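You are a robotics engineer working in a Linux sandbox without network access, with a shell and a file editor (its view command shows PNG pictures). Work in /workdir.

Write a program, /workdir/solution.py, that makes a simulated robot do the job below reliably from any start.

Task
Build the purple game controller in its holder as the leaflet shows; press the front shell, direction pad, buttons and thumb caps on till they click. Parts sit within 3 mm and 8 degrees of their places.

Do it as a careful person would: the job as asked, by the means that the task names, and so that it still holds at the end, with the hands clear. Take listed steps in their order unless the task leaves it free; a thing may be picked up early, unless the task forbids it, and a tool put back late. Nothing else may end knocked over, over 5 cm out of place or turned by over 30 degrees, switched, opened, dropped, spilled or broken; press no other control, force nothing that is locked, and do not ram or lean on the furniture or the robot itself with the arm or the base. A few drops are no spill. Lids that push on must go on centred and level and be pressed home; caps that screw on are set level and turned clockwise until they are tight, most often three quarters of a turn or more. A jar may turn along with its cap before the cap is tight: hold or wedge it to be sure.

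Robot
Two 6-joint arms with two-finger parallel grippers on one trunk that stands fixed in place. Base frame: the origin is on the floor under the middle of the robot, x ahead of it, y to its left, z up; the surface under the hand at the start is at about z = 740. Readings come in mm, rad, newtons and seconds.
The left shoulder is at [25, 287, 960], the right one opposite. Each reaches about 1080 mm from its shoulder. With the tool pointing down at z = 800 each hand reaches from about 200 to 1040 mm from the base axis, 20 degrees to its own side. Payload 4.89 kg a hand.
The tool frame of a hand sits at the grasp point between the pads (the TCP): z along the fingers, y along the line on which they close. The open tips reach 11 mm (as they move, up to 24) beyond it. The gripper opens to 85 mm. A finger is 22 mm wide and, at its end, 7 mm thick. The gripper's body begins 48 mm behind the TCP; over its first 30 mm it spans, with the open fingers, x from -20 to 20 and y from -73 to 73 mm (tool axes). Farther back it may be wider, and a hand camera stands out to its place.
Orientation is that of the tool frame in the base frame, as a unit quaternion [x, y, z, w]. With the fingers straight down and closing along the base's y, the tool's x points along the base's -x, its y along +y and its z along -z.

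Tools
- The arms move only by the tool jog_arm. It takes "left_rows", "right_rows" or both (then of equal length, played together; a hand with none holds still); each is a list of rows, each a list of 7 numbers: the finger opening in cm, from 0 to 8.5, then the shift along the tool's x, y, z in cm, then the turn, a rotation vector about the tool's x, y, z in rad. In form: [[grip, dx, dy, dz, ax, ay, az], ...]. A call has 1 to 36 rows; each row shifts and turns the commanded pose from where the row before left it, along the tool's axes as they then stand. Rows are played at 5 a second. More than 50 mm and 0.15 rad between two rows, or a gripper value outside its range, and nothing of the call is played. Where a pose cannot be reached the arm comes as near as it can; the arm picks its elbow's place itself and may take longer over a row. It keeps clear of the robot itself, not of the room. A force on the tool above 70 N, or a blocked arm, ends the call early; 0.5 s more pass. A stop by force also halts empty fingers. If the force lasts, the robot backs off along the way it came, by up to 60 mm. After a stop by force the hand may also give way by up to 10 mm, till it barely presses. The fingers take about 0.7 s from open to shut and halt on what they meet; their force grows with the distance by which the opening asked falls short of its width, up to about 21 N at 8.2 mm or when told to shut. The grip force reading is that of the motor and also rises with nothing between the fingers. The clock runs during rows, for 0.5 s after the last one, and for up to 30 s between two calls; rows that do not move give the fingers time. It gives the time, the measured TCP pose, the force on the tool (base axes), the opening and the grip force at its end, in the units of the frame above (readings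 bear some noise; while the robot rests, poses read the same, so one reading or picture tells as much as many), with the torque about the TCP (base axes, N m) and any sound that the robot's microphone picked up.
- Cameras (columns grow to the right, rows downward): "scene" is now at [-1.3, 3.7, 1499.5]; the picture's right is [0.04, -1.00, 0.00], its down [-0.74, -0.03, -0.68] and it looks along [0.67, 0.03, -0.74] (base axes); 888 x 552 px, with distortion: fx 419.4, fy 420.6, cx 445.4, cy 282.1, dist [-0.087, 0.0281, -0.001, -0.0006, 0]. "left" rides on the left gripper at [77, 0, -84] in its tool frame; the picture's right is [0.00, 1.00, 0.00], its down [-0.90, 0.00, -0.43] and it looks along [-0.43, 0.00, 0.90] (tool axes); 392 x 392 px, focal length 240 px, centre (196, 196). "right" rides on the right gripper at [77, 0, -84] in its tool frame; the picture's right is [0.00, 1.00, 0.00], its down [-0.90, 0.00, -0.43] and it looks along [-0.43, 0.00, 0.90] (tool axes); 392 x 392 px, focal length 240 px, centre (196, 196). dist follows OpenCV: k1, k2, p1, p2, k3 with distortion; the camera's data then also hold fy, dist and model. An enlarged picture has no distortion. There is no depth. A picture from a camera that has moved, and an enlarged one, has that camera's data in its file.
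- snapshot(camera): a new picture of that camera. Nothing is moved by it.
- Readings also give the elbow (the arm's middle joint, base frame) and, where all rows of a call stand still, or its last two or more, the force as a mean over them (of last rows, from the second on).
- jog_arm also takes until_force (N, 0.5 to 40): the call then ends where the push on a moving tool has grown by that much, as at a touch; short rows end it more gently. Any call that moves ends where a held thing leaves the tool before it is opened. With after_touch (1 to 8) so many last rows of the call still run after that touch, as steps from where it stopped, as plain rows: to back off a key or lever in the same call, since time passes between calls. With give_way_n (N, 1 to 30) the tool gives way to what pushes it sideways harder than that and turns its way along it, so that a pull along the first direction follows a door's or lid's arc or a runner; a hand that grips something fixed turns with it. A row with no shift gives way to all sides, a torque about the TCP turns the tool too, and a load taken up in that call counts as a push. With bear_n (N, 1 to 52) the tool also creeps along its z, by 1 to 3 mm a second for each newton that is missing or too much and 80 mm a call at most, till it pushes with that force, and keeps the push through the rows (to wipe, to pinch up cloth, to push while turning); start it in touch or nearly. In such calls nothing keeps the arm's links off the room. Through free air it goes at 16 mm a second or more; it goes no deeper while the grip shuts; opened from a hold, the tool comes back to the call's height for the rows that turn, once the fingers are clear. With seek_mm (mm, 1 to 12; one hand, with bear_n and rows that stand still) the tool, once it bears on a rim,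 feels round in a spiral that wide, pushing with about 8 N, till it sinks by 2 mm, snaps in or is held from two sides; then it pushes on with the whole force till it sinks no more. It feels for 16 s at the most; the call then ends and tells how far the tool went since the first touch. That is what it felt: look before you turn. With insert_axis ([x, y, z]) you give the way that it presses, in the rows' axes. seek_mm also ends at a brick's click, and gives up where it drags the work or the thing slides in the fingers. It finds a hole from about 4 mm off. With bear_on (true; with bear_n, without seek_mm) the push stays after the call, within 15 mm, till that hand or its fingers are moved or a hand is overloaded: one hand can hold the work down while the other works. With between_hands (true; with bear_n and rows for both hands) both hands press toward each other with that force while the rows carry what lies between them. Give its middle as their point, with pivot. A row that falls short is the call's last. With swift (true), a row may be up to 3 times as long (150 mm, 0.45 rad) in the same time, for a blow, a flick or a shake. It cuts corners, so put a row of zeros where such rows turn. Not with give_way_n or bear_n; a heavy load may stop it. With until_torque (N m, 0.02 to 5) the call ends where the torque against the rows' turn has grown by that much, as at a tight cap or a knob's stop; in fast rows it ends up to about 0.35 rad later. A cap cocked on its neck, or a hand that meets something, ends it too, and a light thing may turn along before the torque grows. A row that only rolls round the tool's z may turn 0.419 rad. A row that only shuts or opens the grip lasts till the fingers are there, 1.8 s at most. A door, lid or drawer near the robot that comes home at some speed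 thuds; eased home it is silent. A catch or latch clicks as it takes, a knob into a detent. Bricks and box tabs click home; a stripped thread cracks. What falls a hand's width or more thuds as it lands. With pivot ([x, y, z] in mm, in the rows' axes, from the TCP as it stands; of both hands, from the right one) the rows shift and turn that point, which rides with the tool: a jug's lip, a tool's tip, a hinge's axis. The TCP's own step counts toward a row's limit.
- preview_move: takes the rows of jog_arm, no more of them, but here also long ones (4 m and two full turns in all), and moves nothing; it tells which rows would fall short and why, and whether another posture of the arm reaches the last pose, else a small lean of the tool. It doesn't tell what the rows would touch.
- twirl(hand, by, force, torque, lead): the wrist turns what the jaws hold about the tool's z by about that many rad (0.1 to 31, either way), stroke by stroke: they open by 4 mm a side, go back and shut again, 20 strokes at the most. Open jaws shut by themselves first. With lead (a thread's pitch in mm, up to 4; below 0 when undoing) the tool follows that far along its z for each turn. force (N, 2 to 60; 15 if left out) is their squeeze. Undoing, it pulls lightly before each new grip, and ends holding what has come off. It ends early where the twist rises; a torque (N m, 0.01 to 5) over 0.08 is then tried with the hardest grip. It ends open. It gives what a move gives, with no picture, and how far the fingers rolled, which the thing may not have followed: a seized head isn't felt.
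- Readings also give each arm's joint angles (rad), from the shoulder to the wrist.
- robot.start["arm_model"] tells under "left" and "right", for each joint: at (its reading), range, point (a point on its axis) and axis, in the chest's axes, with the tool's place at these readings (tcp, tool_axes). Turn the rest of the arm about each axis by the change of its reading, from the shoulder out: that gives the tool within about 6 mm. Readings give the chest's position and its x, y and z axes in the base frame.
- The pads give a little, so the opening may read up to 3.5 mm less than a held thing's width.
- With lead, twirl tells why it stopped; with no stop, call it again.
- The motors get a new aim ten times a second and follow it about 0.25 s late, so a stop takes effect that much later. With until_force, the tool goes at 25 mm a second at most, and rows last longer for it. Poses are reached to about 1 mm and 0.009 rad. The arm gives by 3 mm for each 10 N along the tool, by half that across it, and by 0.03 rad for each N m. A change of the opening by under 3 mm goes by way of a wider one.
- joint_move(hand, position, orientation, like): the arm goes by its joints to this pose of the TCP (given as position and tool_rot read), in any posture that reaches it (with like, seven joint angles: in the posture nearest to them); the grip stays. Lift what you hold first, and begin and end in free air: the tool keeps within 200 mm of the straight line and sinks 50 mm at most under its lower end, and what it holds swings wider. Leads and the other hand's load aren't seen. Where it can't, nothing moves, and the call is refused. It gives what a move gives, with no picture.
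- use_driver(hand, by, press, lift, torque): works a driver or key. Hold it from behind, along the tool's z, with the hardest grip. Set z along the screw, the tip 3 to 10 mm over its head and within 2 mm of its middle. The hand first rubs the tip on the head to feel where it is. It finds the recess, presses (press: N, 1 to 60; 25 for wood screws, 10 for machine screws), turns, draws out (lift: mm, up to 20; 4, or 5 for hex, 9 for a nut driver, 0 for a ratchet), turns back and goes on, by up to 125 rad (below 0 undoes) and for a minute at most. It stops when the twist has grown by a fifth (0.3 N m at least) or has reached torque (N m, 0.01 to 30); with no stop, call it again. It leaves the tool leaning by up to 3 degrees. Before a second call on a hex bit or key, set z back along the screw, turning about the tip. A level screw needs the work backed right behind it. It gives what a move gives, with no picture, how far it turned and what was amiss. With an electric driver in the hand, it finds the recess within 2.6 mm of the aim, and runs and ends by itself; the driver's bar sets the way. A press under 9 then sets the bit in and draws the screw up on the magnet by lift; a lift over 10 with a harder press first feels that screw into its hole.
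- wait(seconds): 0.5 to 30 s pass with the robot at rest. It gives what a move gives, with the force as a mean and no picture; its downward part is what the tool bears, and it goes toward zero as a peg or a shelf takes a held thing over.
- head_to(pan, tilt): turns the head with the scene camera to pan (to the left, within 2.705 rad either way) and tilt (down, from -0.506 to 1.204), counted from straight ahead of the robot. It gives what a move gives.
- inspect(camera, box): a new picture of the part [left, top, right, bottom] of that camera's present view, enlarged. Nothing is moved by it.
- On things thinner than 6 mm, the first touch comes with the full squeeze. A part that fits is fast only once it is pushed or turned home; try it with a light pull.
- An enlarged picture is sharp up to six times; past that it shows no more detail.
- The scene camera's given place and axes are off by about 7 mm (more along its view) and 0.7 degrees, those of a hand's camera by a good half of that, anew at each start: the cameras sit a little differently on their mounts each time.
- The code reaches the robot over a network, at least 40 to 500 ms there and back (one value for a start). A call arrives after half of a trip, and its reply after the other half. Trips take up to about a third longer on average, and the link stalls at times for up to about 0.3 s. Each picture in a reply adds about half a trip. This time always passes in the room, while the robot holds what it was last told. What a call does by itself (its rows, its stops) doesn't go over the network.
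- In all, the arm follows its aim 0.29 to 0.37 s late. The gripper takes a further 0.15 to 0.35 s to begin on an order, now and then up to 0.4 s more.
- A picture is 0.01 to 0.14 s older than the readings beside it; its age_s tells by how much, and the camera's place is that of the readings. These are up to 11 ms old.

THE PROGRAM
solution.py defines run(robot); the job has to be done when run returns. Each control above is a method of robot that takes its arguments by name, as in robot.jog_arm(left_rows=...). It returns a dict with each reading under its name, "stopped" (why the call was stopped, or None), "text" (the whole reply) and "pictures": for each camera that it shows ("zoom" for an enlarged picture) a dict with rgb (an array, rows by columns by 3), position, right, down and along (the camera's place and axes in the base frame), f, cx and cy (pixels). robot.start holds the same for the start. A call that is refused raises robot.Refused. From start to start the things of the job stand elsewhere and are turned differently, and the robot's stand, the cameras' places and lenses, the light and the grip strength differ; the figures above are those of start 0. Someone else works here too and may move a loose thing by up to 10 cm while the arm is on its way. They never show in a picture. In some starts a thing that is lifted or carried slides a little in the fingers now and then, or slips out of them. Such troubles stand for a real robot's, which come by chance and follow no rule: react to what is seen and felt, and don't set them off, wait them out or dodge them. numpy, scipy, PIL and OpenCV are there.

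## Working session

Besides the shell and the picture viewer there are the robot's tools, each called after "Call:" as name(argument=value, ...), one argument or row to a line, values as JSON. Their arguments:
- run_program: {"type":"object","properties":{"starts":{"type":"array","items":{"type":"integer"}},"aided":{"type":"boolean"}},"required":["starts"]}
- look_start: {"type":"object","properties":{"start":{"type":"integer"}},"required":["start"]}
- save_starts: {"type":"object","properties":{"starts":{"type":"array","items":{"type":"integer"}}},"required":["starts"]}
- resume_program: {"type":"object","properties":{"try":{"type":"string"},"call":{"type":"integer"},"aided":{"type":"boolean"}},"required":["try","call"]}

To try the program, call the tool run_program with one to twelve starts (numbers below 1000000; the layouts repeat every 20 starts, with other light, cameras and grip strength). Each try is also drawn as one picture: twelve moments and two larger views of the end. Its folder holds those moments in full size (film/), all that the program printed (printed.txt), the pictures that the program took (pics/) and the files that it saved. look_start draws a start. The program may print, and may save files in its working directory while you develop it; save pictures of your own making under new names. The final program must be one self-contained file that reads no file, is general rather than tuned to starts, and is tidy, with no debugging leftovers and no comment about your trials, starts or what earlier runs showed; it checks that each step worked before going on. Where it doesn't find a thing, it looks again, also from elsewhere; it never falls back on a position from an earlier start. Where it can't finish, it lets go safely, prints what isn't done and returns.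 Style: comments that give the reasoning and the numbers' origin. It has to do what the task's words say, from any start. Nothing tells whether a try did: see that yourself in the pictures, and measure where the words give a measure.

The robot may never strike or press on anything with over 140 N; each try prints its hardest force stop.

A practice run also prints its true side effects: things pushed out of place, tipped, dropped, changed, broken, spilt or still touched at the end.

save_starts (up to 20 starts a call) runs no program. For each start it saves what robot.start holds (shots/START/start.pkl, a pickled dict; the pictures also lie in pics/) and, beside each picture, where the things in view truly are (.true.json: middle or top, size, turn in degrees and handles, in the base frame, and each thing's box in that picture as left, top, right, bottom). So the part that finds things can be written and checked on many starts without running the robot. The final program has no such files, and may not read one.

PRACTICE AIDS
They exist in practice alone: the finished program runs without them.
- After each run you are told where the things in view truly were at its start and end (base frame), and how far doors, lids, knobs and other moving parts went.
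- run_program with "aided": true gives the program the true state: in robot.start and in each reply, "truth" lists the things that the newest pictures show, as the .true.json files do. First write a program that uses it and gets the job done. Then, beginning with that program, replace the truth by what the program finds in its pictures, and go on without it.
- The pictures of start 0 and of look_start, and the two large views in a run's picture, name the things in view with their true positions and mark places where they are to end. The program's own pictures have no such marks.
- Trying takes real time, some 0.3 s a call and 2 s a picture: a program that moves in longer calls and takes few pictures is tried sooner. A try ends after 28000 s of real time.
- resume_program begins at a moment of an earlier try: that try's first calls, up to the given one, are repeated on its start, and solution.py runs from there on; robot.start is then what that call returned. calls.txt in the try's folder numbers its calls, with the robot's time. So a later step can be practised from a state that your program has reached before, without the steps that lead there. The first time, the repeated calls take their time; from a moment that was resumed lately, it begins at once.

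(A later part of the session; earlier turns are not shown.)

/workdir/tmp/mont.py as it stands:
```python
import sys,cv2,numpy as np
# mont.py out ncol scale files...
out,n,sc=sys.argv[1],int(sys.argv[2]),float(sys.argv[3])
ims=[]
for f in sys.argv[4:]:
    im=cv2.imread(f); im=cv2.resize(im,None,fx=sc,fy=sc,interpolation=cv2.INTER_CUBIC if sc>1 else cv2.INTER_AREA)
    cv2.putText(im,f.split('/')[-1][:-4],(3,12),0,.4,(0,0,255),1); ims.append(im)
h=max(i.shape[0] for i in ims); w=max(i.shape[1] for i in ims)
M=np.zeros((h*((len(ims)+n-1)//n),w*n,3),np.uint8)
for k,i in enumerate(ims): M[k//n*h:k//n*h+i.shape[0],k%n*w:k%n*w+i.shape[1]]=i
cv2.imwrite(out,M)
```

Call:
run_program(
  starts=[59,78,65,73],
  aided=true,
)

```text
start 59: the program ran to its end; ended at 871 s after 504 calls; force stops 0; side effects: none; picture: runs/028_start59/film.png
truly, at the start (base frame, mm): rumble motor middle [636.0, -20.0, 752.0], turned -115.0 degrees; rumble motor middle [729.0, 340.0, 752.0], turned -12.0 degrees; battery pack middle [556.0, 349.0, 744.0], turned -87.0 degrees; stick board middle [523.0, 68.0, 750.0], turned 84.0 degrees; purple front shell middle [739.0, -146.0, 748.0], turned 112.0 degrees; white thumb cap middle [769.0, 269.0, 749.0], turned -93.0 degrees; white thumb cap middle [807.0, 227.0, 749.0], turned -59.0 degrees; direction pad middle [534.0, 214.0, 747.0], turned -98.0 degrees; orange face button middle [612.0, 293.0, 747.0], turned -97.0 degrees; teal face button middle [589.0, 35.0, 747.0], turned -117.0 degrees; pink face button middle [711.0, 228.0, 747.0], turned 116.0 degrees; yellow face button middle [559.0, -35.0, 747.0], turned 150.0 degrees; white face button middle [562.0, 171.0, 747.0], turned -109.0 degrees; dust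 washer middle [631.0, 455.0, 761.0], turned -90.0 degrees; shaft cover middle [695.0, 455.0, 764.0], turned -90.0 degrees; board rest middle [619.0, -100.0, 747.0], turned -90.0 degrees
truly, at the end (base frame, mm): rumble motor middle [667.0, 164.0, 762.0], turned -90.0 degrees; battery pack middle [714.0, 100.0, 752.0], turned -90.0 degrees; stick board middle [715.0, 99.0, 769.0], turned -90.0 degrees; purple front shell middle [697.0, 99.0, 771.0], turned -90.0 degrees; white thumb cap middle [703.0, 76.0, 782.0], turned -94.0 degrees; white thumb cap middle [703.0, 122.0, 782.0], turned 4.0 degrees; direction pad middle [720.0, 148.0, 776.0], turned -180.0 degrees; orange face button middle [733.0, 50.0, 776.0], turned -148.0 degrees; teal face button middle [720.0, 38.0, 776.0], turned -175.0 degrees; pink face button middle [708.0, 50.0, 776.0], turned 46.0 degrees; yellow face button middle [720.0, 63.0, 776.0], turned 129.0 degrees; white face button middle [726.0, 99.0, 776.0], turned -173.0 degrees; dust washer middle [631.0, 455.0, 761.0], turned -90.0 degrees; shaft cover middle [695.0, 455.0, 764.0], turned -90.0 degrees; peg stand middle [695.0, 455.0, 751.0], turned -90.0 degrees; arcade stick case middle [695.0, 640.0, 783.0], turned -90.0 degrees
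finding the holder: done
left motor: done
right motor: INJECTED slip at row 3/7
right motor: done
battery: INJECTED slip at row 14/15
battery: done
board: done
front shell: done
direction pad: done
white button: INJECTED slip at row 12/14
white button: done
yellow button: done
pink button: done
teal button: done
orange button: done
left thumb cap: INJECTED slip at row 4/9
left thumb cap: done
right thumb cap: done
making sure that nothing has come off: done
taking the hands away: done

start 78: the program ran to its end; ended at 1447 s after 854 calls; force stops 0; side effects: none; picture: runs/028_start78/film.png
truly, at the start (base frame, mm): rumble motor middle [892.0, 210.0, 752.0], turned 6.0 degrees; rumble motor middle [869.0, 330.0, 752.0], turned 156.0 degrees; battery pack middle [875.0, 36.0, 744.0], turned 4.0 degrees; stick board middle [682.0, -136.0, 764.0], turned -44.0 degrees; purple front shell middle [847.0, -114.0, 748.0], turned -93.0 degrees; white thumb cap middle [818.0, 245.0, 749.0], turned -80.0 degrees; white thumb cap middle [705.0, 278.0, 749.0], turned -61.0 degrees; direction pad middle [583.0, 120.0, 747.0], turned -123.0 degrees; orange face button middle [547.0, 187.0, 747.0], turned -88.0 degrees; teal face button middle [681.0, -31.0, 747.0], turned -91.0 degrees; pink face button middle [655.0, 163.0, 747.0], turned -109.0 degrees; yellow face button middle [605.0, 61.0, 747.0], turned -120.0 degrees; white face button middle [657.0, 199.0, 747.0], turned -116.0 degrees; board rest middle [663.0, -101.0, 747.0], turned -60.0 degrees; dust washer middle [681.0, 455.0, 761.0], turned -90.0 degrees; shaft cover middle [745.0, 455.0, 764.0], turned -90.0 degrees
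truly, at the end (base frame, mm): rumble motor middle [720.0, 164.0, 762.0], turned -92.0 degrees; rumble motor middle [715.0, 34.0, 762.0], turned -93.0 degrees; stick board middle [764.0, 97.0, 769.0], turned -92.0 degrees; purple front shell middle [747.0, 98.0, 771.0], turned -92.0 degrees; white thumb cap middle [752.0, 75.0, 782.0], turned -17.0 degrees; white thumb cap middle [754.0, 121.0, 782.0], turned -62.0 degrees; direction pad middle [772.0, 146.0, 776.0], turned 178.0 degrees; orange face button middle [719.0, 135.0, 751.0], turned 140.0 degrees; teal face button middle [768.0, 36.0, 776.0], turned 118.0 degrees; pink face button middle [756.0, 49.0, 776.0], turned -106.0 degrees; yellow face button middle [769.0, 61.0, 776.0], turned -123.0 degrees; white face button middle [776.0, 97.0, 776.0], turned -77.0 degrees; dust washer middle [681.0, 455.0, 761.0], turned -90.0 degrees; shaft cover middle [745.0, 455.0, 764.0], turned -90.0 degrees; peg stand middle [745.0, 455.0, 751.0], turned -90.0 degrees; seam brush middle [705.0, -710.0, 753.0], turned 0.0 degrees
finding the holder: done
left motor: the hand met something on its way
left motor: done
right motor: done
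battery: INJECTED slip at row 13/15
battery: done
board: INJECTED slip at row 4/13
board: done
front shell: INJECTED slip at row 4/13
front shell: done
direction pad: INJECTED slip at row 7/11
direction pad: the hand met something on its way
direction pad: done
white button: done
yellow button: done
pink button: done
teal button: done
orange button: INJECTED slip at row 7/14
orange button: the hand met something on its way
orange button: the hand met something on its way
orange button: the hand met something on its way
orange button: the hand met something on its way
orange button: the hand met something on its way
orange button: the hand met something on its way
orange button: the hand met something on its way
orange button: the hand met something on its way
orange button: the hand met something on its way
orange button: the hand met something on its way
orange button: the hand met something on its way
orange button: the hand met something on its way
orange button: the hand met something on its way
orange button: the hand met something on its way
orange button: the hand met something on its way
FAILED orange button: not done in 16 tries
left thumb cap: done
right thumb cap: INJECTED slip at row 6/11
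right thumb cap: done
making sure that nothing has come off: done
taking the hands away: done

start 65: the program ran to its end; ended at 1136 s after 690 calls; force stops 0; side effects: none; picture: runs/028_start65/film.png
truly, at the start (base frame, mm): rumble motor middle [696.0, 321.0, 752.0], turned 116.0 degrees; rumble motor middle [833.0, -26.0, 752.0], turned 66.0 degrees; battery pack middle [818.0, 121.0, 744.0], turned -134.0 degrees; stick board middle [551.0, -138.0, 750.0], turned -98.0 degrees; purple front shell middle [768.0, -136.0, 748.0], turned -12.0 degrees; white thumb cap middle [700.0, 197.0, 749.0], turned -71.0 degrees; white thumb cap middle [728.0, 256.0, 749.0], turned -84.0 degrees; direction pad middle [634.0, 184.0, 747.0], turned -95.0 degrees; orange face button middle [560.0, 175.0, 747.0], turned -126.0 degrees; teal face button middle [554.0, 31.0, 747.0], turned -101.0 degrees; pink face button middle [561.0, 114.0, 747.0], turned -71.0 degrees; yellow face button middle [624.0, -64.0, 747.0], turned -106.0 degrees; white face button middle [602.0, 5.0, 747.0], turned -82.0 degrees; board rest middle [619.0, -150.0, 747.0], turned -90.0 degrees; purple back shell middle [698.0, 50.0, 755.0], turned -90.0 degrees; dust washer middle [631.0, 405.0, 761.0], turned -90.0 degrees
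truly, at the end (base frame, mm): rumble motor middle [666.0, -15.0, 762.0], turned -93.0 degrees; rumble motor middle [666.0, 115.0, 762.0], turned -90.0 degrees; battery pack middle [713.0, 51.0, 752.0], turned -90.0 degrees; stick board middle [713.0, 50.0, 769.0], turned -90.0 degrees; purple front shell middle [696.0, 50.0, 771.0], turned -90.0 degrees; white thumb cap middle [702.0, 73.0, 782.0], turned -72.0 degrees; white thumb cap middle [702.0, 27.0, 782.0], turned -75.0 degrees; direction pad middle [719.0, 99.0, 776.0], turned -91.0 degrees; orange face button middle [731.0, 1.0, 776.0], turned -133.0 degrees; teal face button middle [719.0, -11.0, 776.0], turned 15.0 degrees; pink face button middle [706.0, 1.0, 776.0], turned -76.0 degrees; yellow face button middle [719.0, 14.0, 776.0], turned -134.0 degrees; white face button middle [725.0, 50.0, 776.0], turned 96.0 degrees; dust washer middle [631.0, 405.0, 761.0], turned -90.0 degrees; arcade stick case middle [695.0, 590.0, 783.0], turned -90.0 degrees; shaft cover middle [695.0, 405.0, 764.0], turned -90.0 degrees
finding the holder: done
left motor: INJECTED slip at row 8/22
left motor: done
right motor: done
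battery: INJECTED slip at row 6/9
battery: done
board: done
front shell: INJECTED slip at row 2/13
front shell: done
direction pad: done
white button: INJECTED slip at row 1/9
white button: done
yellow button: INJECTED slip at row 6/9
yellow button: done
pink button: done
teal button: INJECTED slip at row 7/10
teal button: done
orange button: done
left thumb cap: done
right thumb cap: INJECTED slip at row 2/13
right thumb cap: done
making sure that nothing has come off: done
taking the hands away: done

start 73: the program ran to its end; ended at 614 s after 328 calls; force stops 0; side effects: none; picture: runs/028_start73/film.png
truly, at the start (base frame, mm): rumble motor middle [605.0, 301.0, 752.0], turned 1.0 degrees; rumble motor middle [521.0, 106.0, 752.0], turned 131.0 degrees; battery pack middle [528.0, -33.0, 744.0], turned 124.0 degrees; stick board middle [525.0, -34.0, 759.0], turned 180.0 degrees; purple front shell middle [745.0, -124.0, 748.0], turned -170.0 degrees; white thumb cap middle [693.0, 188.0, 749.0], turned -111.0 degrees; white thumb cap middle [746.0, 276.0, 749.0], turned -62.0 degrees; direction pad middle [581.0, 197.0, 747.0], turned 107.0 degrees; orange face button middle [528.0, 236.0, 747.0], turned -108.0 degrees; teal face button middle [554.0, 61.0, 747.0], turned 14.0 degrees; pink face button middle [654.0, 172.0, 747.0], turned 123.0 degrees; yellow face button middle [632.0, -80.0, 747.0], turned -85.0 degrees; white face button middle [587.0, 74.0, 747.0], turned -65.0 degrees; dust washer middle [631.0, 405.0, 761.0], turned -90.0 degrees; board rest middle [619.0, -150.0, 747.0], turned -90.0 degrees; shaft cover middle [695.0, 405.0, 764.0], turned -90.0 degrees
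truly, at the end (base frame, mm): rumble motor middle [666.0, -15.0, 762.0], turned -90.0 degrees; rumble motor middle [666.0, 115.0, 762.0], turned -88.0 degrees; battery pack middle [714.0, 50.0, 752.0], turned -90.0 degrees; stick board middle [621.0, 72.0, 758.0], turned -30.0 degrees; purple front shell middle [745.0, -124.0, 748.0], turned -170.0 degrees; white thumb cap middle [693.0, 188.0, 749.0], turned -111.0 degrees; white thumb cap middle [746.0, 276.0, 749.0], turned -62.0 degrees; direction pad middle [581.0, 197.0, 747.0], turned 107.0 degrees; orange face button middle [528.0, 236.0, 747.0], turned -108.0 degrees; teal face button middle [554.0, 61.0, 747.0], turned 14.0 degrees; pink face button middle [654.0, 172.0, 747.0], turned 123.0 degrees; yellow face button middle [632.0, -80.0, 747.0], turned -85.0 degrees; white face button middle [587.0, 74.0, 747.0], turned -65.0 degrees; dust washer middle [631.0, 405.0, 761.0], turned -90.0 degrees; arcade stick case middle [695.0, 590.0, 783.0], turned -90.0 degrees; shaft cover middle [695.0, 405.0, 764.0], turned -90.0 degrees
finding the holder: done
left motor: done
right motor: done
battery: done
board: INJECTED slip at row 8/14
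board: it does not sit in its place
board: it does not sit in its place
FAILED board: nowhere to be seen
Stopped. board: nowhere to be seen.
Not fitted: board, front shell, direction pad, white button, yellow button, pink button, teal button, orange button, left thumb cap, right thumb cap
taking the hands away: done
```

```bash
cd /workdir; grep -n "board: INJECTED" -A60 runs/028_start73/log.txt | cut -c1-210 | head -90; ls runs/028_start73 | tail -40
```

```text
56:[144 273.4] >>> board: INJECTED slip at row 8/14
57-[156 280.9] stock {'board': None, 'front shell': (744, -123), 'direction pad': (580, 197), 'white button': (587, 74), 'yellow button': (631, -80), 'pink button': (653, 172), 'teal button': (554, 60), 'orange
58-[157 280.9] TRUTH survey [([621.0, 72.0, 758.0], -30.0, 131)]
59-[161 299.9] examine locate_propped 0.25 [621.71  72.26 744.42] yaw 150.8 tilt 13.1
60-[171 304.9] stock {'board': (624, 75), 'front shell': (745, -123), 'direction pad': (580, 197), 'white button': (587, 74), 'yellow button': (631, -79), 'pink button': (654, 174), 'teal button': (554, 60), 'o
61-[175 322.7] examine locate_propped 0.18 [624.28  36.54 749.58] yaw -22.4 tilt 36.0
62-[179 332.3] examine locate_propped 0.35 [710.17  45.07 762.07] yaw -82.4 tilt 15.6
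63-[183 342.4] examine locate_propped 0.21 [622.03  73.72 746.51] yaw 151.7 tilt 24.4
64-[194 352.2] stock {'board': None, 'front shell': (744, -123), 'direction pad': (581, 197), 'white button': (587, 74), 'yellow button': (631, -78), 'pink button': (654, 172), 'teal button': (554, 61), 'orange
65-[198 369.5] examine locate_propped 0.34 [720.04  39.16 751.67] yaw -84.8 tilt 17.3
66-[203 384.7] examine locate_propped 0.27 [671.52  88.67 742.  ] yaw 151.0 tilt 28.8
67-[205 388.8] check_holder fit 0.90 d(tool) [ 0.03 -0.16  0.  ] [-0. -0. -0.]
68-[206 388.8] check_seated locate 0.21 d(tool) [-5.77  2.03  0.02] [0.  0.  8.2]
69-[206 388.8] >>> board: it does not sit in its place
70-[210 396.4] examine locate_propped 0.31 [735.53  38.5  759.75] yaw -84.2 tilt 17.2
71-[221 401.8] stock {'board': None, 'front shell': (744, -123), 'direction pad': (580, 197), 'white button': (587, 74), 'yellow button': (631, -80), 'pink button': (653, 172), 'teal button': (554, 60), 'orange
72-[222 401.8] TRUTH survey [([621.0, 72.0, 758.0], -30.0, 131)]
73-[226 420.9] examine locate_propped 0.31 [700.98  63.54 748.52] yaw -25.7 tilt 28.5
74-[236 425.6] stock {'board': None, 'front shell': (745, -123), 'direction pad': (580, 197), 'white button': (587, 74), 'yellow button': (631, -79), 'pink button': (654, 173), 'teal button': (554, 60), 'orange
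75-[240 442.7] examine locate_propped 0.30 [697.12  50.39 774.26] yaw -85.4 tilt 9.5
76-[244 453.1] examine locate_propped 0.22 [622.84  73.25 745.98] yaw 151.5 tilt 24.4
77-[255 462.5] stock {'board': None, 'front shell': (744, -123), 'direction pad': (581, 197), 'white button': (587, 74), 'yellow button': (631, -78), 'pink button': (654, 172), 'teal button': (554, 61), 'orange
78-[259 479.4] examine locate_propped 0.31 [716.89  38.94 753.52] yaw -82.3 tilt 28.0
79-[264 494.5] examine locate_propped 0.31 [707.85  89.41 747.83] yaw 141.2 tilt 22.7
80-[266 498.6] check_holder fit 0.89 d(tool) [ 0.24  0.15 -0.  ] [-0. -0. -0.]
81-[267 498.6] check_seated locate 0.24 d(tool) [-6.39 -6.1   0.04] [-0.  -0.  -0.1]
82-[267 498.6] >>> board: it does not sit in its place
83-[271 506.4] examine locate_propped 0.35 [736.46  45.83 757.81] yaw -83.8 tilt 16.8
84-[282 511.7] stock {'board': None, 'front shell': (744, -123), 'direction pad': (580, 197), 'white button': (587, 74), 'yellow button': (631, -80), 'pink button': (653, 172), 'teal button': (554, 60), 'orange
85-[283 511.7] TRUTH survey [([621.0, 72.0, 758.0], -30.0, 131)]
86-[287 530.9] examine locate_propped 0.25 [621.63  72.16 744.  ] yaw 150.8 tilt 13.8
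87-[297 535.8] stock {'board': None, 'front shell': (745, -123), 'direction pad': (580, 197), 'white button': (587, 73), 'yellow button': (631, -79), 'pink button': (654, 173), 'teal button': (554, 60), 'orange
88-[301 553.4] examine locate_propped 0.32 [712.06  49.23 762.38] yaw -87.6 tilt 19.9
89-[305 563.8] examine locate_propped 0.22 [622.73  73.32 745.86] yaw 151.5 tilt 23.8
90-[316 573.1] stock {'board': None, 'front shell': (744, -123), 'direction pad': (581, 197), 'white button': (587, 74), 'yellow button': (631, -78), 'pink button': (654, 172), 'teal button': (554, 60), 'orange
91-[320 590.2] examine locate_propped 0.32 [719.71  39.62 753.46] yaw -81.5 tilt 20.9
92-[325 605.3] examine locate_propped 0.24 [622.54  72.03 743.74] yaw 151.0 tilt 15.3
93-[325 605.3] >>> FAILED board: nowhere to be seen
94-[325 605.3] >>> Stopped. board: nowhere to be seen.
95-[325 605.3] >>> Not fitted: board, front shell, direction pad, white button, yellow button, pink button, teal button, orange button, left thumb cap, right thumb cap
96-[328 613.7] >>> taking the hands away: done
o133_check_holder_fit.jpg
o134_check_seated_locate.jpg
o136_measure_locate.jpg
o136_measure_locate_propped.jpg
o141_check_grasp3_fit.jpg
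o156_survey.jpg
o161_examine_locate_propped.jpg
o171_survey.jpg
o175_examine_locate_propped.jpg
o179_examine_locate_propped.jpg
o183_examine_locate_propped.jpg
o194_survey.jpg
o198_examine_locate_propped.jpg
o203_examine_locate_propped.jpg
o205_check_holder_fit.jpg
o206_check_seated_locate.jpg
o210_examine_locate_propped.jpg
o221_survey.jpg
o226_examine_locate_propped.jpg
o236_survey.jpg
o240_examine_locate_propped.jpg
o244_examine_locate_propped.jpg
o255_survey.jpg
o259_examine_locate_propped.jpg
o264_examine_locate_propped.jpg
o266_check_holder_fit.jpg
o267_check_seated_locate.jpg
o271_examine_locate_propped.jpg
o282_survey.jpg
o287_examine_locate_propped.jpg
o297_survey.jpg
o301_examine_locate_propped.jpg
o305_examine_locate_propped.jpg
o316_survey.jpg
o320_examine_locate_propped.jpg
o325_examine_locate_propped.jpg
pics
printed.txt
solution.py
views.pkl
```

```bash
cd /workdir && grep -n "orange button: INJECTED" -A70 runs/028_start78/log.txt | cut -c1-190 | head -80
```

```text
231:[572 944.9] >>> orange button: INJECTED slip at row 7/14
232-[584 951.9] stock {'orange button': None, 'left thumb cap': (704, 278), 'right thumb cap': (817, 245)}
233-[585 951.9] TRUTH survey [([722.0, 136.0, 751.0], 138.0, 90)]
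234-[589 962.8] examine locate_fallen 0.84 [717.09 130.57 750.96] yaw 137.0 tilt 90.4
235-[591 969.3] examine either_end_up 0.81 [717.08 130.48 750.95] yaw 137.6 tilt 89.6
236-[591 969.3] plan orange button left yaw -42 room [-27.3] RIGHTING 0 w 14.1
237-[593 972.2] STOP stopped in row 3 (left hand): the force on the tool changed by as much [723.2 134.6 802.7]
238-[593 972.2] >>> orange button: the hand met something on its way
239-[599 981.3] examine locate_fallen 0.84 [715.46 131.44 750.51] yaw 137.4 tilt 91.1
240-[601 985.7] examine either_end_up 0.81 [715.41 131.38 750.58] yaw 137.5 tilt 90.5
241-[601 985.7] plan orange button left yaw 47 room [-28.05] RIGHTING 0 w 12.0
242-[603 990.7] STOP stopped in row 2 (left hand): the force on the tool changed by as much [719.2 138.4 803.4]
243-[603 990.7] >>> orange button: the hand met something on its way
244-[609 1001.1] examine locate_fallen 0.85 [715.27 131.54 750.98] yaw 137.2 tilt 91.3
245-[611 1005.6] examine either_end_up 0.80 [715.23 131.54 751.28] yaw 136.8 tilt 91.8
246-[611 1005.6] plan orange button left yaw -43 room [-27.51] RIGHTING 0 w 14.3
247-[613 1009.1] STOP stopped in row 3 (left hand): the force on the tool changed by as much [715. 142. 803.]
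248-[613 1009.1] >>> orange button: the hand met something on its way
249-[619 1018.2] examine locate_fallen 0.86 [715.19 129.55 750.54] yaw 140.1 tilt 89.8
250-[621 1022.7] examine either_end_up 0.82 [715.19 129.54 750.7 ] yaw 140.0 tilt 90.4
251-[621 1022.7] plan orange button left yaw 50 room [-27.93] RIGHTING 0 w 12.0
252-[623 1028.6] STOP stopped in row 6 (left hand): the force on the tool changed by as much [714.5 130.1 778.3]
253-[623 1028.6] >>> orange button: the hand met something on its way
254-[629 1039.2] examine locate_fallen 0.89 [715.04 129.72 750.95] yaw 139.9 tilt 91.2
255-[631 1043.8] examine either_end_up 0.87 [715.   129.66 751.01] yaw 140.1 tilt 90.6
256-[631 1043.8] plan orange button left yaw 50 room [-30.72] RIGHTING -33 w 12.0
257-[633 1050.2] STOP stopped in row 2 (left hand): the force on the tool changed by as much [742.4 163.4 803.1]
258-[633 1050.2] >>> orange button: the hand met something on its way
259-[639 1062.7] examine locate_fallen 0.91 [714.91 129.52 751.09] yaw 140.0 tilt 91.0
260-[641 1067.2] examine either_end_up 0.89 [714.93 129.54 751.08] yaw 140.0 tilt 91.1
261-[641 1067.2] plan orange button left yaw -40 room [-27.63] RIGHTING 0 w 14.2
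262-[643 1070.7] STOP stopped in row 2 (left hand): the force on the tool changed by as much [714.7 139.2 803.1]
263-[643 1070.7] >>> orange button: the hand met something on its way
264-[649 1079.9] examine locate_fallen 0.83 [714.93 129.67 751.13] yaw 139.7 tilt 92.4
265-[651 1084.3] examine either_end_up 0.82 [714.96 129.69 751.02] yaw 139.7 tilt 91.5
266-[651 1084.3] plan orange button left yaw 50 room [-25.73] RIGHTING 0 w 12.0
267-[653 1090.3] STOP stopped in row 7 (left hand): the force on the tool changed by as much [714.9 129.6 778.2]
268-[653 1090.3] >>> orange button: the hand met something on its way
269-[659 1100.9] examine locate_fallen 0.89 [714.85 129.67 751.31] yaw 143.4 tilt 93.3
270-[661 1105.4] examine either_end_up 0.89 [714.87 129.67 751.18] yaw 143.6 tilt 92.6
271-[661 1105.4] plan orange button left yaw 50 room [-27.69] RIGHTING 0 w 12.0
272-[663 1110.5] STOP stopped in row 3 (left hand): the force on the tool changed by as much [724.4 137.  803.3]
273-[663 1110.5] >>> orange button: the hand met something on its way
274-[669 1121.1] examine locate_fallen 0.89 [714.99 129.77 751.36] yaw 139.4 tilt 92.6
275-[671 1125.5] examine either_end_up 0.86 [714.94 129.7  751.17] yaw 139.6 tilt 91.5
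276-[671 1125.5] plan orange button left yaw -40 room [-27.58] RIGHTING 0 w 14.2
277-[673 1128.4] STOP stopped in row 2 (left hand): the force on the tool changed by as much [724.6 132.7 803.3]
278-[673 1128.4] >>> orange button: the hand met something on its way
279-[679 1137.7] examine locate_fallen 0.87 [715.15 129.59 750.9 ] yaw 140.3 tilt 90.2
280-[681 1142.2] examine either_end_up 0.83 [715.17 129.62 750.72] yaw 140.3 tilt 89.9
281-[681 1142.2] plan orange button left yaw 50 room [-30.87] RIGHTING -33 w 12.0
282-[683 1148.6] STOP stopped in row 2 (left hand): the force on the tool changed by as much [744.4 161.8 803.1]
283-[683 1148.6] >>> orange button: the hand met something on its way
284-[689 1161.6] examine locate_fallen 0.79 [715.16 129.64 750.5 ] yaw 144.6 tilt 86.7
285-[691 1165.9] examine either_end_up 0.80 [715.09 129.59 750.66] yaw 144.9 tilt 88.2
286-[691 1165.9] plan orange button left yaw -39 room [-27.68] RIGHTING 0 w 14.3
287-[693 1169.0] STOP stopped in row 2 (left hand): the force on the tool changed by as much [725.4 130.6 803.1]
288-[693 1169.0] >>> orange button: the hand met something on its way
289-[699 1178.3] examine locate_fallen 0.82 [715.   129.76 750.62] yaw 140.5 tilt 88.3
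290-[701 1182.6] examine either_end_up 0.85 [715.   129.77 750.82] yaw 140.4 tilt 88.9
291-[701 1182.6] plan orange button left yaw -40 room [-27.62] RIGHTING 0 w 14.2
292-[703 1185.6] STOP stopped in row 3 (left hand): the force on the tool changed by as much [716.6 140.8 803.1]
293-[703 1185.6] >>> orange button: the hand met something on its way
294-[709 1194.3] examine locate_fallen 0.86 [714.93 129.69 750.39] yaw 140.3 tilt 89.8
295-[711 1198.9] examine either_end_up 0.80 [714.87 129.67 750.81] yaw 139.9 tilt 91.5
296-[711 1198.9] plan orange button left yaw 50 room [-25.95] RIGHTING 0 w 12.0
297-[713 1204.9] STOP stopped in row 6 (left hand): the force on the tool changed by as much [713.7 130.3 778.2]
298-[713 1204.9] >>> orange button: the hand met something on its way
299-[719 1215.5] examine locate_fallen 0.89 [714.92 129.71 750.77] yaw 140.1 tilt 90.8
300-[721 1220.0] examine either_end_up 0.85 [714.89 129.65 750.88] yaw 140.2 tilt 90.4
301-[721 1220.0] plan orange button left yaw 50 room [-27.74] RIGHTING 0 w 12.0
```

```bash
cd /workdir && python3 tmp/mont.py tmp/m.png 3 1 runs/028_start73/o161_examine_locate_propped.jpg runs/028_start78/o589_examine_locate_fallen.jpg runs/028_start78/o591_examine_either_end_up.jpg; ls runs | tail -70 | tr '\n' ' '; grep -l "fingers stand at\|left the tool\|held thing" runs/*/printed.txt | head -30
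```

```text
009_start0 010_start0 011_start0 012_start20 013_start20 014_start23 014_start28 014_start29 014_start31 014_start33 014_start38 015_start23 015_start28 015_start33 015_start38 016_start40 016_start41 016_start42 016_start44 016_start45 016_start46 016_start47 016_start49 016_start50 016_start51 016_start52 016_start54 017_start42 018_start12 018_start16 018_start2 018_start6 019_start40 019_start47 019_start55 019_start56 020_start57 020_start59 020_start60 020_start62 020_start65 020_start70 021_start41 022_start41 023_start70 024_start59 024_start63 024_start65 024_start68 024_start69 024_start70 024_start73 024_start78 025_start38 025_start40 025_start44 025_start49 025_start51 025_start54 026_start38 026_start49 026_start51 026_start54 027_start49 027_start51 027_start54 028_start59 028_start65 028_start73 028_start78 runs/016_start47/printed.txt
runs/016_start50/printed.txt
runs/016_start52/printed.txt
runs/018_start2/printed.txt
runs/019_start55/printed.txt
runs/024_start59/printed.txt
runs/024_start70/printed.txt
runs/024_start78/printed.txt
runs/026_start51/printed.txt
```

View /workdir/tmp/m.png

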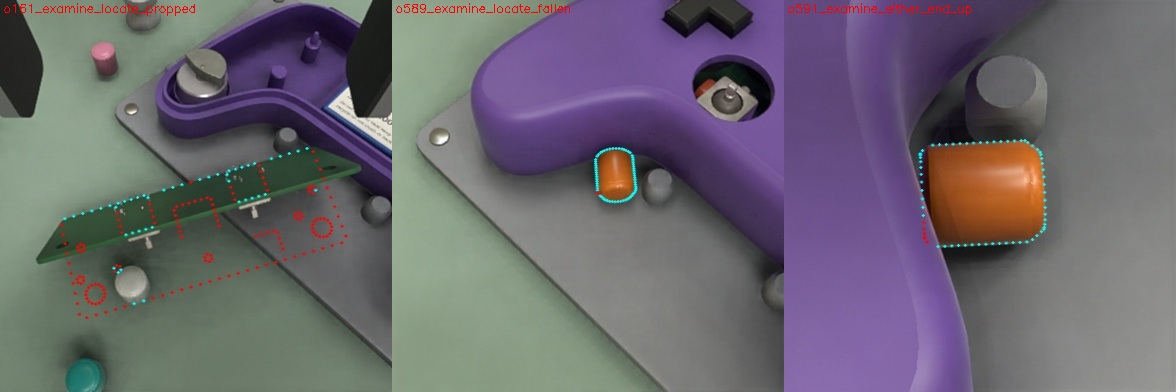

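```bash
cd /workdir && for d in runs/01[5-9]_* runs/02[0-8]_*; do n=$(grep -c "" $d/printed.txt); m=$(grep -v "done$\|INJECTED\|met something" $d/printed.txt | cut -c1-130 | sort | uniq -c | tr '\n' ';'); echo "$d [$n] $m"; done | cut -c1-420
```

```text
runs/015_start23 [14]       1 battery: in place;      1 board: in place;      1 direction pad: in place;      1 front shell: in place;      1 left motor: in place;      1 left thumb cap: in place;      1 orange button: in place;      1 pink button: in place;      1 right motor: in place;      1 right thumb cap: in place;      1 right thumb cap: it does not lie where it was seen before;      1 teal button: in place;  
runs/015_start28 [13]       1 battery: in place;      1 board: in place;      1 direction pad: in place;      1 front shell: in place;      1 left motor: in place;      1 left thumb cap: in place;      1 orange button: in place;      1 pink button: in place;      1 right motor: in place;      1 right thumb cap: in place;      1 teal button: in place;      1 white button: in place;      1 yellow button: in place;
runs/015_start33 [13]       1 battery: in place;      1 board: in place;      1 direction pad: in place;      1 front shell: in place;      1 left motor: in place;      1 left thumb cap: in place;      1 orange button: in place;      1 pink button: in place;      1 right motor: in place;      1 right thumb cap: in place;      1 teal button: in place;      1 white button: in place;      1 yellow button: in place;
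runs/015_start38 [14]       1 battery: in place;      1 board: in place;      1 direction pad: in place;      1 front shell: in place;      1 left motor: in place;      1 left thumb cap: in place;      1 orange button: in place;      1 pink button: in place;      1 right motor: in place;      1 right thumb cap: in place;      1 teal button: in place;      1 teal button: it no longer sits in the fingers as it was grip
runs/016_start40 [8]       1 Not done: left motor, right motor, battery, board, front shell, direction pad, white button, yellow button, pink button, teal butt;      1 Stopped: the left motor could not be fitted.;      1 left motor: it does not sit in its place;      1 left motor: the arm stopped in row 4 (left hand): the force on the tool changed by as much as was asked; the commanded pose now li;      2 left motor:
runs/016_start41 [13]       1 battery: in place;      1 board: in place;      1 direction pad: in place;      1 front shell: in place;      1 left motor: in place;      1 left thumb cap: in place;      1 orange button: in place;      1 pink button: in place;      1 right motor: in place;      1 right thumb cap: in place;      1 teal button: in place;      1 white button: in place;      1 yellow button: in place;
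runs/016_start42 [15]       1 battery: in place;      1 board: in place;      1 direction pad: in place;      1 front shell: in place;      1 front shell: the arm stopped in row 6 (right hand): the force on the tool changed by as much as was asked; the commanded pose now ;      1 left motor: in place;      1 left thumb cap: in place;      1 orange button: in place;      1 pink button: in place;      1 right motor: in
runs/016_start44 [14]       1 battery: in place;      1 board: in place;      1 direction pad: in place;      1 front shell: in place;      1 left motor: in place;      1 left thumb cap: in place;      1 orange button: in place;      1 pink button: in place;      1 right motor: in place;      1 right motor: it no longer sits in the fingers as it was gripped;      1 right thumb cap: in place;      1 teal button: in pl
runs/016_start45 [9]       1 Not done: right motor, battery, board, front shell, direction pad, white button, yellow button, pink button, teal button, orange b;      1 Stopped: the right motor could not be fitted.;      1 left motor: in place;      5 right motor: it does not lie where it was seen before;      1 right motor: it does not sit in its place;
runs/016_start46 [14]       1 battery: in place;      1 board: in place;      1 direction pad: in place;      1 front shell: in place;      1 left motor: in place;      1 left motor: it does not lie where it was seen before;      1 left thumb cap: in place;      1 orange button: in place;      1 pink button: in place;      1 right motor: in place;      1 right thumb cap: in place;      1 teal button: in place;      1
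runs/016_start47 [11]       1 Not done: board, front shell, direction pad, white button, yellow button, pink button, teal button, orange button, left thumb cap,;      1 Stopped: the board could not be fitted.;      1 battery: in place;      5 board: it is not in sight;      1 board: the arm stopped in row 9 (right hand): the held thing left the tool; the commanded pose is now the measured one;      1 left motor: in p
runs/016_start49 [14]       1 battery: in place;      1 board: in place;      1 direction pad: in place;      1 front shell: in place;      1 left motor: in place;      1 left thumb cap: in place;      1 orange button: in place;      1 pink button: in place;      1 right motor: in place;      1 right motor: it no longer sits in the fingers as it was gripped;      1 right thumb cap: in place;      1 teal button: in pl
runs/016_start50 [7]       1 Not done: left motor, right motor, battery, board, front shell, direction pad, white button, yellow button, pink button, teal butt;      1 Stopped: the arm stopped in row 12 (left hand): the held thing left the tool; the commanded pose is now the measured one.;      1 left motor: it does not sit in its place;      4 left motor: the arm stopped in row 4 (left hand): the force on the tool c
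runs/016_start51 [16]       1 battery: in place;      1 board: in place;      1 direction pad: in place;      1 front shell: in place;      1 left motor: in place;      1 left thumb cap: in place;      1 orange button: in place;      1 orange button: it no longer sits in the fingers as it was gripped;      1 pink button: in place;      1 right motor: in place;      1 right thumb cap: in place;      1 teal button: in 
runs/016_start52 [14]       1 battery: in place;      1 board: in place;      1 direction pad: in place;      1 front shell: in place;      1 front shell: the arm stopped in row 1 (right hand): the held thing left the tool; the commanded pose is now the measured one;      1 left motor: in place;      1 left thumb cap: in place;      1 orange button: in place;      1 pink button: in place;      1 right motor: in place
runs/016_start54 [15]       1 battery: in place;      1 board: in place;      1 direction pad: in place;      1 front shell: in place;      1 left motor: in place;      1 left thumb cap: in place;      1 orange button: in place;      1 pink button: in place;      1 pink button: the fingers closed to 0.0 mm, not to its 12 mm;      1 right motor: in place;      1 right motor: it no longer sits in the fingers as it was 
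runs/017_start42 [9]       1 10 52.7 [-1.7, 0.7, 10.7] None;      1 12 52.7 [-0.7, -0.8, 12.1] None;      1 15 52.6 [-2.6, -0.7, 14.5] None;      1 18 52.5 [-2.2, 2.0, 18.3] None;      1 22 52.5 [-2.6, -0.5, 21.4] None;      1 26 52.4 [-4.2, 0.6, 25.9] None;      1 3 52.9 [-0.5, 0.3, 3.0] None;      1 7 52.8 [-0.6, -0.3, 6.8] None;      1 7 52.8 [1.0, -0.1, 6.7] None;
runs/018_start12 [13]       1 battery pack [410. 138. 754.] 90;      1 direction pad [533. 272. 747.] 0;      1 orange face button [444.  69. 746.] 90;      1 pink face button [516.  -8. 747.] 0;      1 right thumb cap the left arm fell short of its aim;      1 rumble motor [390. 311. 751.] 90;      1 rumble motor [419. 197. 752.] 0;      1 teal face button [445.  52. 746.] 90;      1 white face button [506. 349. 746
runs/018_start16 [13]       1 battery pack [385. 279. 744.] 180;      1 direction pad [356. -31. 753.] 90;      1 left thumb cap the left arm fell short of its aim;      1 orange face button [503. -23. 747.] 180;      1 pink face button [504. 235. 746.] 90;      1 right motor it does not lie where it was seen before;      1 rumble motor [469. -73. 751.] 145;      1 rumble motor [855. 175. 752.] 0;      1 teal face bu
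runs/018_start2 [14]       1 battery pack [458. 408. 744.] 180;      1 direction pad [345.  61. 747.] 0;      1 left motor the arm stopped in row 1 (left hand): the held thing left the tool; the commanded pose is now the measured one;      1 orange button the arm stopped in row 10 (left hand): the held thing left the tool; the commanded pose is now the measured one;      1 orange face button [575. 198. 746.] 90;     
runs/018_start6 [11]       1 battery pack [358. 208. 744.] 0;      1 direction pad [550.  41. 747.] 0;      1 orange face button [539. 118. 746.] 90;      1 pink face button [495. 113. 746.] 90;      1 rumble motor [384. 283. 752.] 180;      1 rumble motor [657. 254. 751.] 90;      1 teal face button [470.  36. 746.] 90;      1 white face button [529. 300. 747.] 0;      1 white thumb cap [420. -24. 750.] 94;      1 w
runs/019_start40 [15] 
runs/019_start47 [15] 
runs/019_start55 [16]       1 direction pad: the arm stopped in row 12 (right hand): the held thing left the tool; the commanded pose is now the measured one;
runs/019_start56 [16] 
runs/020_start57 [19] 
runs/020_start59 [9]       1 FAILED right motor: nowhere to be seen;      1 Not fitted: right motor, battery, board, front shell, direction pad, white button, yellow button, pink button, teal button, orange;      1 Stopped. right motor: nowhere to be seen.;      2 right motor: it does not sit in its place;
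runs/020_start60 [23] 
runs/020_start62 [24] 
runs/020_start65 [25]       1 FAILED teal button: not done in 10 tries;
runs/020_start70 [35]       1 FAILED left thumb cap: not done in 10 tries;      1 FAILED orange button: not done in 10 tries;     10 left thumb cap: it does not sink into its place;      1 orange button: it does not sink into its place;      2 orange button: the right arm fell short of its aim;      2 right thumb cap: it does not sink into its place;
runs/021_start41 [28]       1                                                             ~~~~~~~~~~~~^^^^^^;      1                            ~~~~~~~~~^^^^^^;      1            ~~~~~~~~~~~~^^^^^^^^^^^^^^^^^^^^^;      1            ~~~~~~~~~~~~~~~~~~~~~~~~~~~~~~~~~~~~~~~~~~~~~~~~~~~~~~~~~~~~~~~~~~~~~~~~^^^;      1        ~~~~~~~~~~~~^^^^^^;      1     got = runpy.run_path("solution.py")["run"](Robot());      1     if
runs/022_start41 [11]       1 direction pad 0 {'name': 'direction pad', 'centre': [672.0, 148.0, 776.0], 'size': [28.0, 28.0, 14.0], 'yaw': 90.0, 'tilt': 180, ';      1 direction pad it has not clicked;      1 white button 0 {'name': 'white face button', 'centre': [677.0, 100.0, 776.0], 'size': [12.0, 12.0, 14.0], 'yaw': -73.0, 'tilt': 18;      1 white button it has not clicked;      1 yellow button 0 {'name': 'yello
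runs/023_start70 [17]       1 [-2.5, 2.0, 1.9] [0.0, 0.04, -0.03] [607.9, 24.5, 793.6];      1 left_elbow: [-49.3, 318.9, 1356.9];      1 left_force: [-0.7, -0.4, -0.5];      1 left_grasp_force: 0.1;      1 left_joint angles: [-0.682, -0.36, 0.0, 2.231, 1.873, 1.569, -0.686];      1 left_position: [397.4, 521.4, 1000.3];      1 left_tool_rot: [0.001, 1.0, 0.0, 0.001];      1 left_torque: [0.0, 0.03, 0.0];      1 left
runs/024_start59 [23]       1 front shell: the arm stopped in row 6 (right hand): the held thing left the tool; the commanded pose is now the measured one;      1 left thumb cap: the arm stopped in row 15 (left hand): the held thing left the tool; the commanded pose is now the measured one;      1 right motor: it does not sit in the fingers as it should;
runs/024_start63 [21] 
runs/024_start65 [24]       1 white button: it has not clicked;
runs/024_start68 [21] 
runs/024_start69 [22] 
runs/024_start70 [22]       1 battery: the arm stopped in row 9 (left hand): the held thing left the tool; the commanded pose is now the measured one;      1 front shell: it does not sit in the fingers as it should;      1 orange button: the arm stopped in row 14 (left hand): the held thing left the tool; the commanded pose is now the measured one;
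runs/024_start73 [20] 
runs/024_start78 [32]       1 direction pad: the fingers stand at 15.6 mm, not at its 28.0 mm;
runs/025_start38 [36]       1                                           ~~~~~~~~~^^^^^^;      1                    ~~~~~~~~~~~~^^^^^^^;      1                  ~~~~~~~~~^^^^^^;      1               ~~~~~~^^^^^^^^;      1        ~~~~^^^^^^^^^^^^;      1        ~~~~~~~~~~~~^^^^^^;      1     arm, grasp = self.plan(part);      1     got = runpy.run_path("solution.py")["run"](Robot());      1     heights = points[..., 2]
runs/025_start40 [33]       1                                                             ~~~~~~~~~~~~^^^^^^;      1                                           ~~~~~~~~~^^^^^^;      1                  ~~~~~~~~~^^^^^^;      1               ~~~~~~^^^^^^^^;      1        ~~~~^^^^^^^^^^^^;      1     arm, grasp = self.plan(part);      1     got = runpy.run_path("solution.py")["run"](Robot());      1     heights = points[.
runs/025_start44 [33]       1                                                             ~~~~~~~~~~~~^^^^^^;      1                                           ~~~~~~~~~^^^^^^;      1                  ~~~~~~~~~^^^^^^;      1               ~~~~~~^^^^^^^^;      1        ~~~~^^^^^^^^^^^^;      1     arm, grasp = self.plan(part);      1     got = runpy.run_path("solution.py")["run"](Robot());      1     heights = points[.
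runs/025_start49 [33]       1                                                             ~~~~~~~~~~~~^^^^^^;      1                                           ~~~~~~~~~^^^^^^;      1                  ~~~~~~~~~^^^^^^;      1               ~~~~~~^^^^^^^^;      1        ~~~~^^^^^^^^^^^^;      1     arm, grasp = self.plan(part);      1     got = runpy.run_path("solution.py")["run"](Robot());      1     heights = points[.
runs/025_start51 [33]       1                                                             ~~~~~~~~~~~~^^^^^^;      1                                           ~~~~~~~~~^^^^^^;      1                  ~~~~~~~~~^^^^^^;      1               ~~~~~~^^^^^^^^;      1        ~~~~^^^^^^^^^^^^;      1     arm, grasp = self.plan(part);      1     got = runpy.run_path("solution.py")["run"](Robot());      1     heights = points[.
runs/025_start54 [36]       1                                           ~~~~~~~~~^^^^^^;      1                    ~~~~~~~~~~~~^^^^^^^;      1                  ~~~~~~~~~^^^^^^;      1               ~~~~~~^^^^^^^^;      1        ~~~~^^^^^^^^^^^^;      1        ~~~~~~~~~~~~^^^^^^;      1     arm, grasp = self.plan(part);      1     got = runpy.run_path("solution.py")["run"](Robot());      1     heights = points[..., 2]
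runs/026_start38 [32]       1 Not fitted: right thumb cap;      1 Stopped. right thumb cap: not done in 16 tries.;     16 right thumb cap: the left arm fell short of its aim;
runs/026_start49 [29]       1 Not fitted: teal button, orange button, left thumb cap, right thumb cap;      1 Stopped. teal button: not done in 16 tries.;     16 teal button: the left arm fell short of its aim;
runs/026_start51 [37]       1 Not fitted: orange button, left thumb cap, right thumb cap;      1 Stopped. orange button: not done in 16 tries.;      1 battery: the arm stopped in row 18 (left hand): the held thing left the tool; the commanded pose is now the measured one;      1 board: it does not sink into its place;     16 orange button: the left arm fell short of its aim;      1 teal button: the arm stopped in row
runs/026_start54 [25]       1 Not fitted: direction pad, white button, yellow button, pink button, teal button, orange button, left thumb cap, right thumb cap;      1 Stopped. direction pad: not done in 16 tries.;     16 direction pad: the right arm fell short of its aim;
runs/027_start49 [16] 
runs/027_start51 [17]       1 right thumb cap: the left arm fell short of its aim;
runs/027_start54 [17]       1 right motor: it does not sit in the fingers as it should;
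runs/028_start59 [20] 
runs/028_start65 [23] 
runs/028_start73 [11]       1 FAILED board: nowhere to be seen;      1 Not fitted: board, front shell, direction pad, white button, yellow button, pink button, teal button, orange button, left thumb ca;      1 Stopped. board: nowhere to be seen.;      2 board: it does not sit in its place;
runs/028_start78 [39]       1 FAILED orange button: not done in 16 tries;
```

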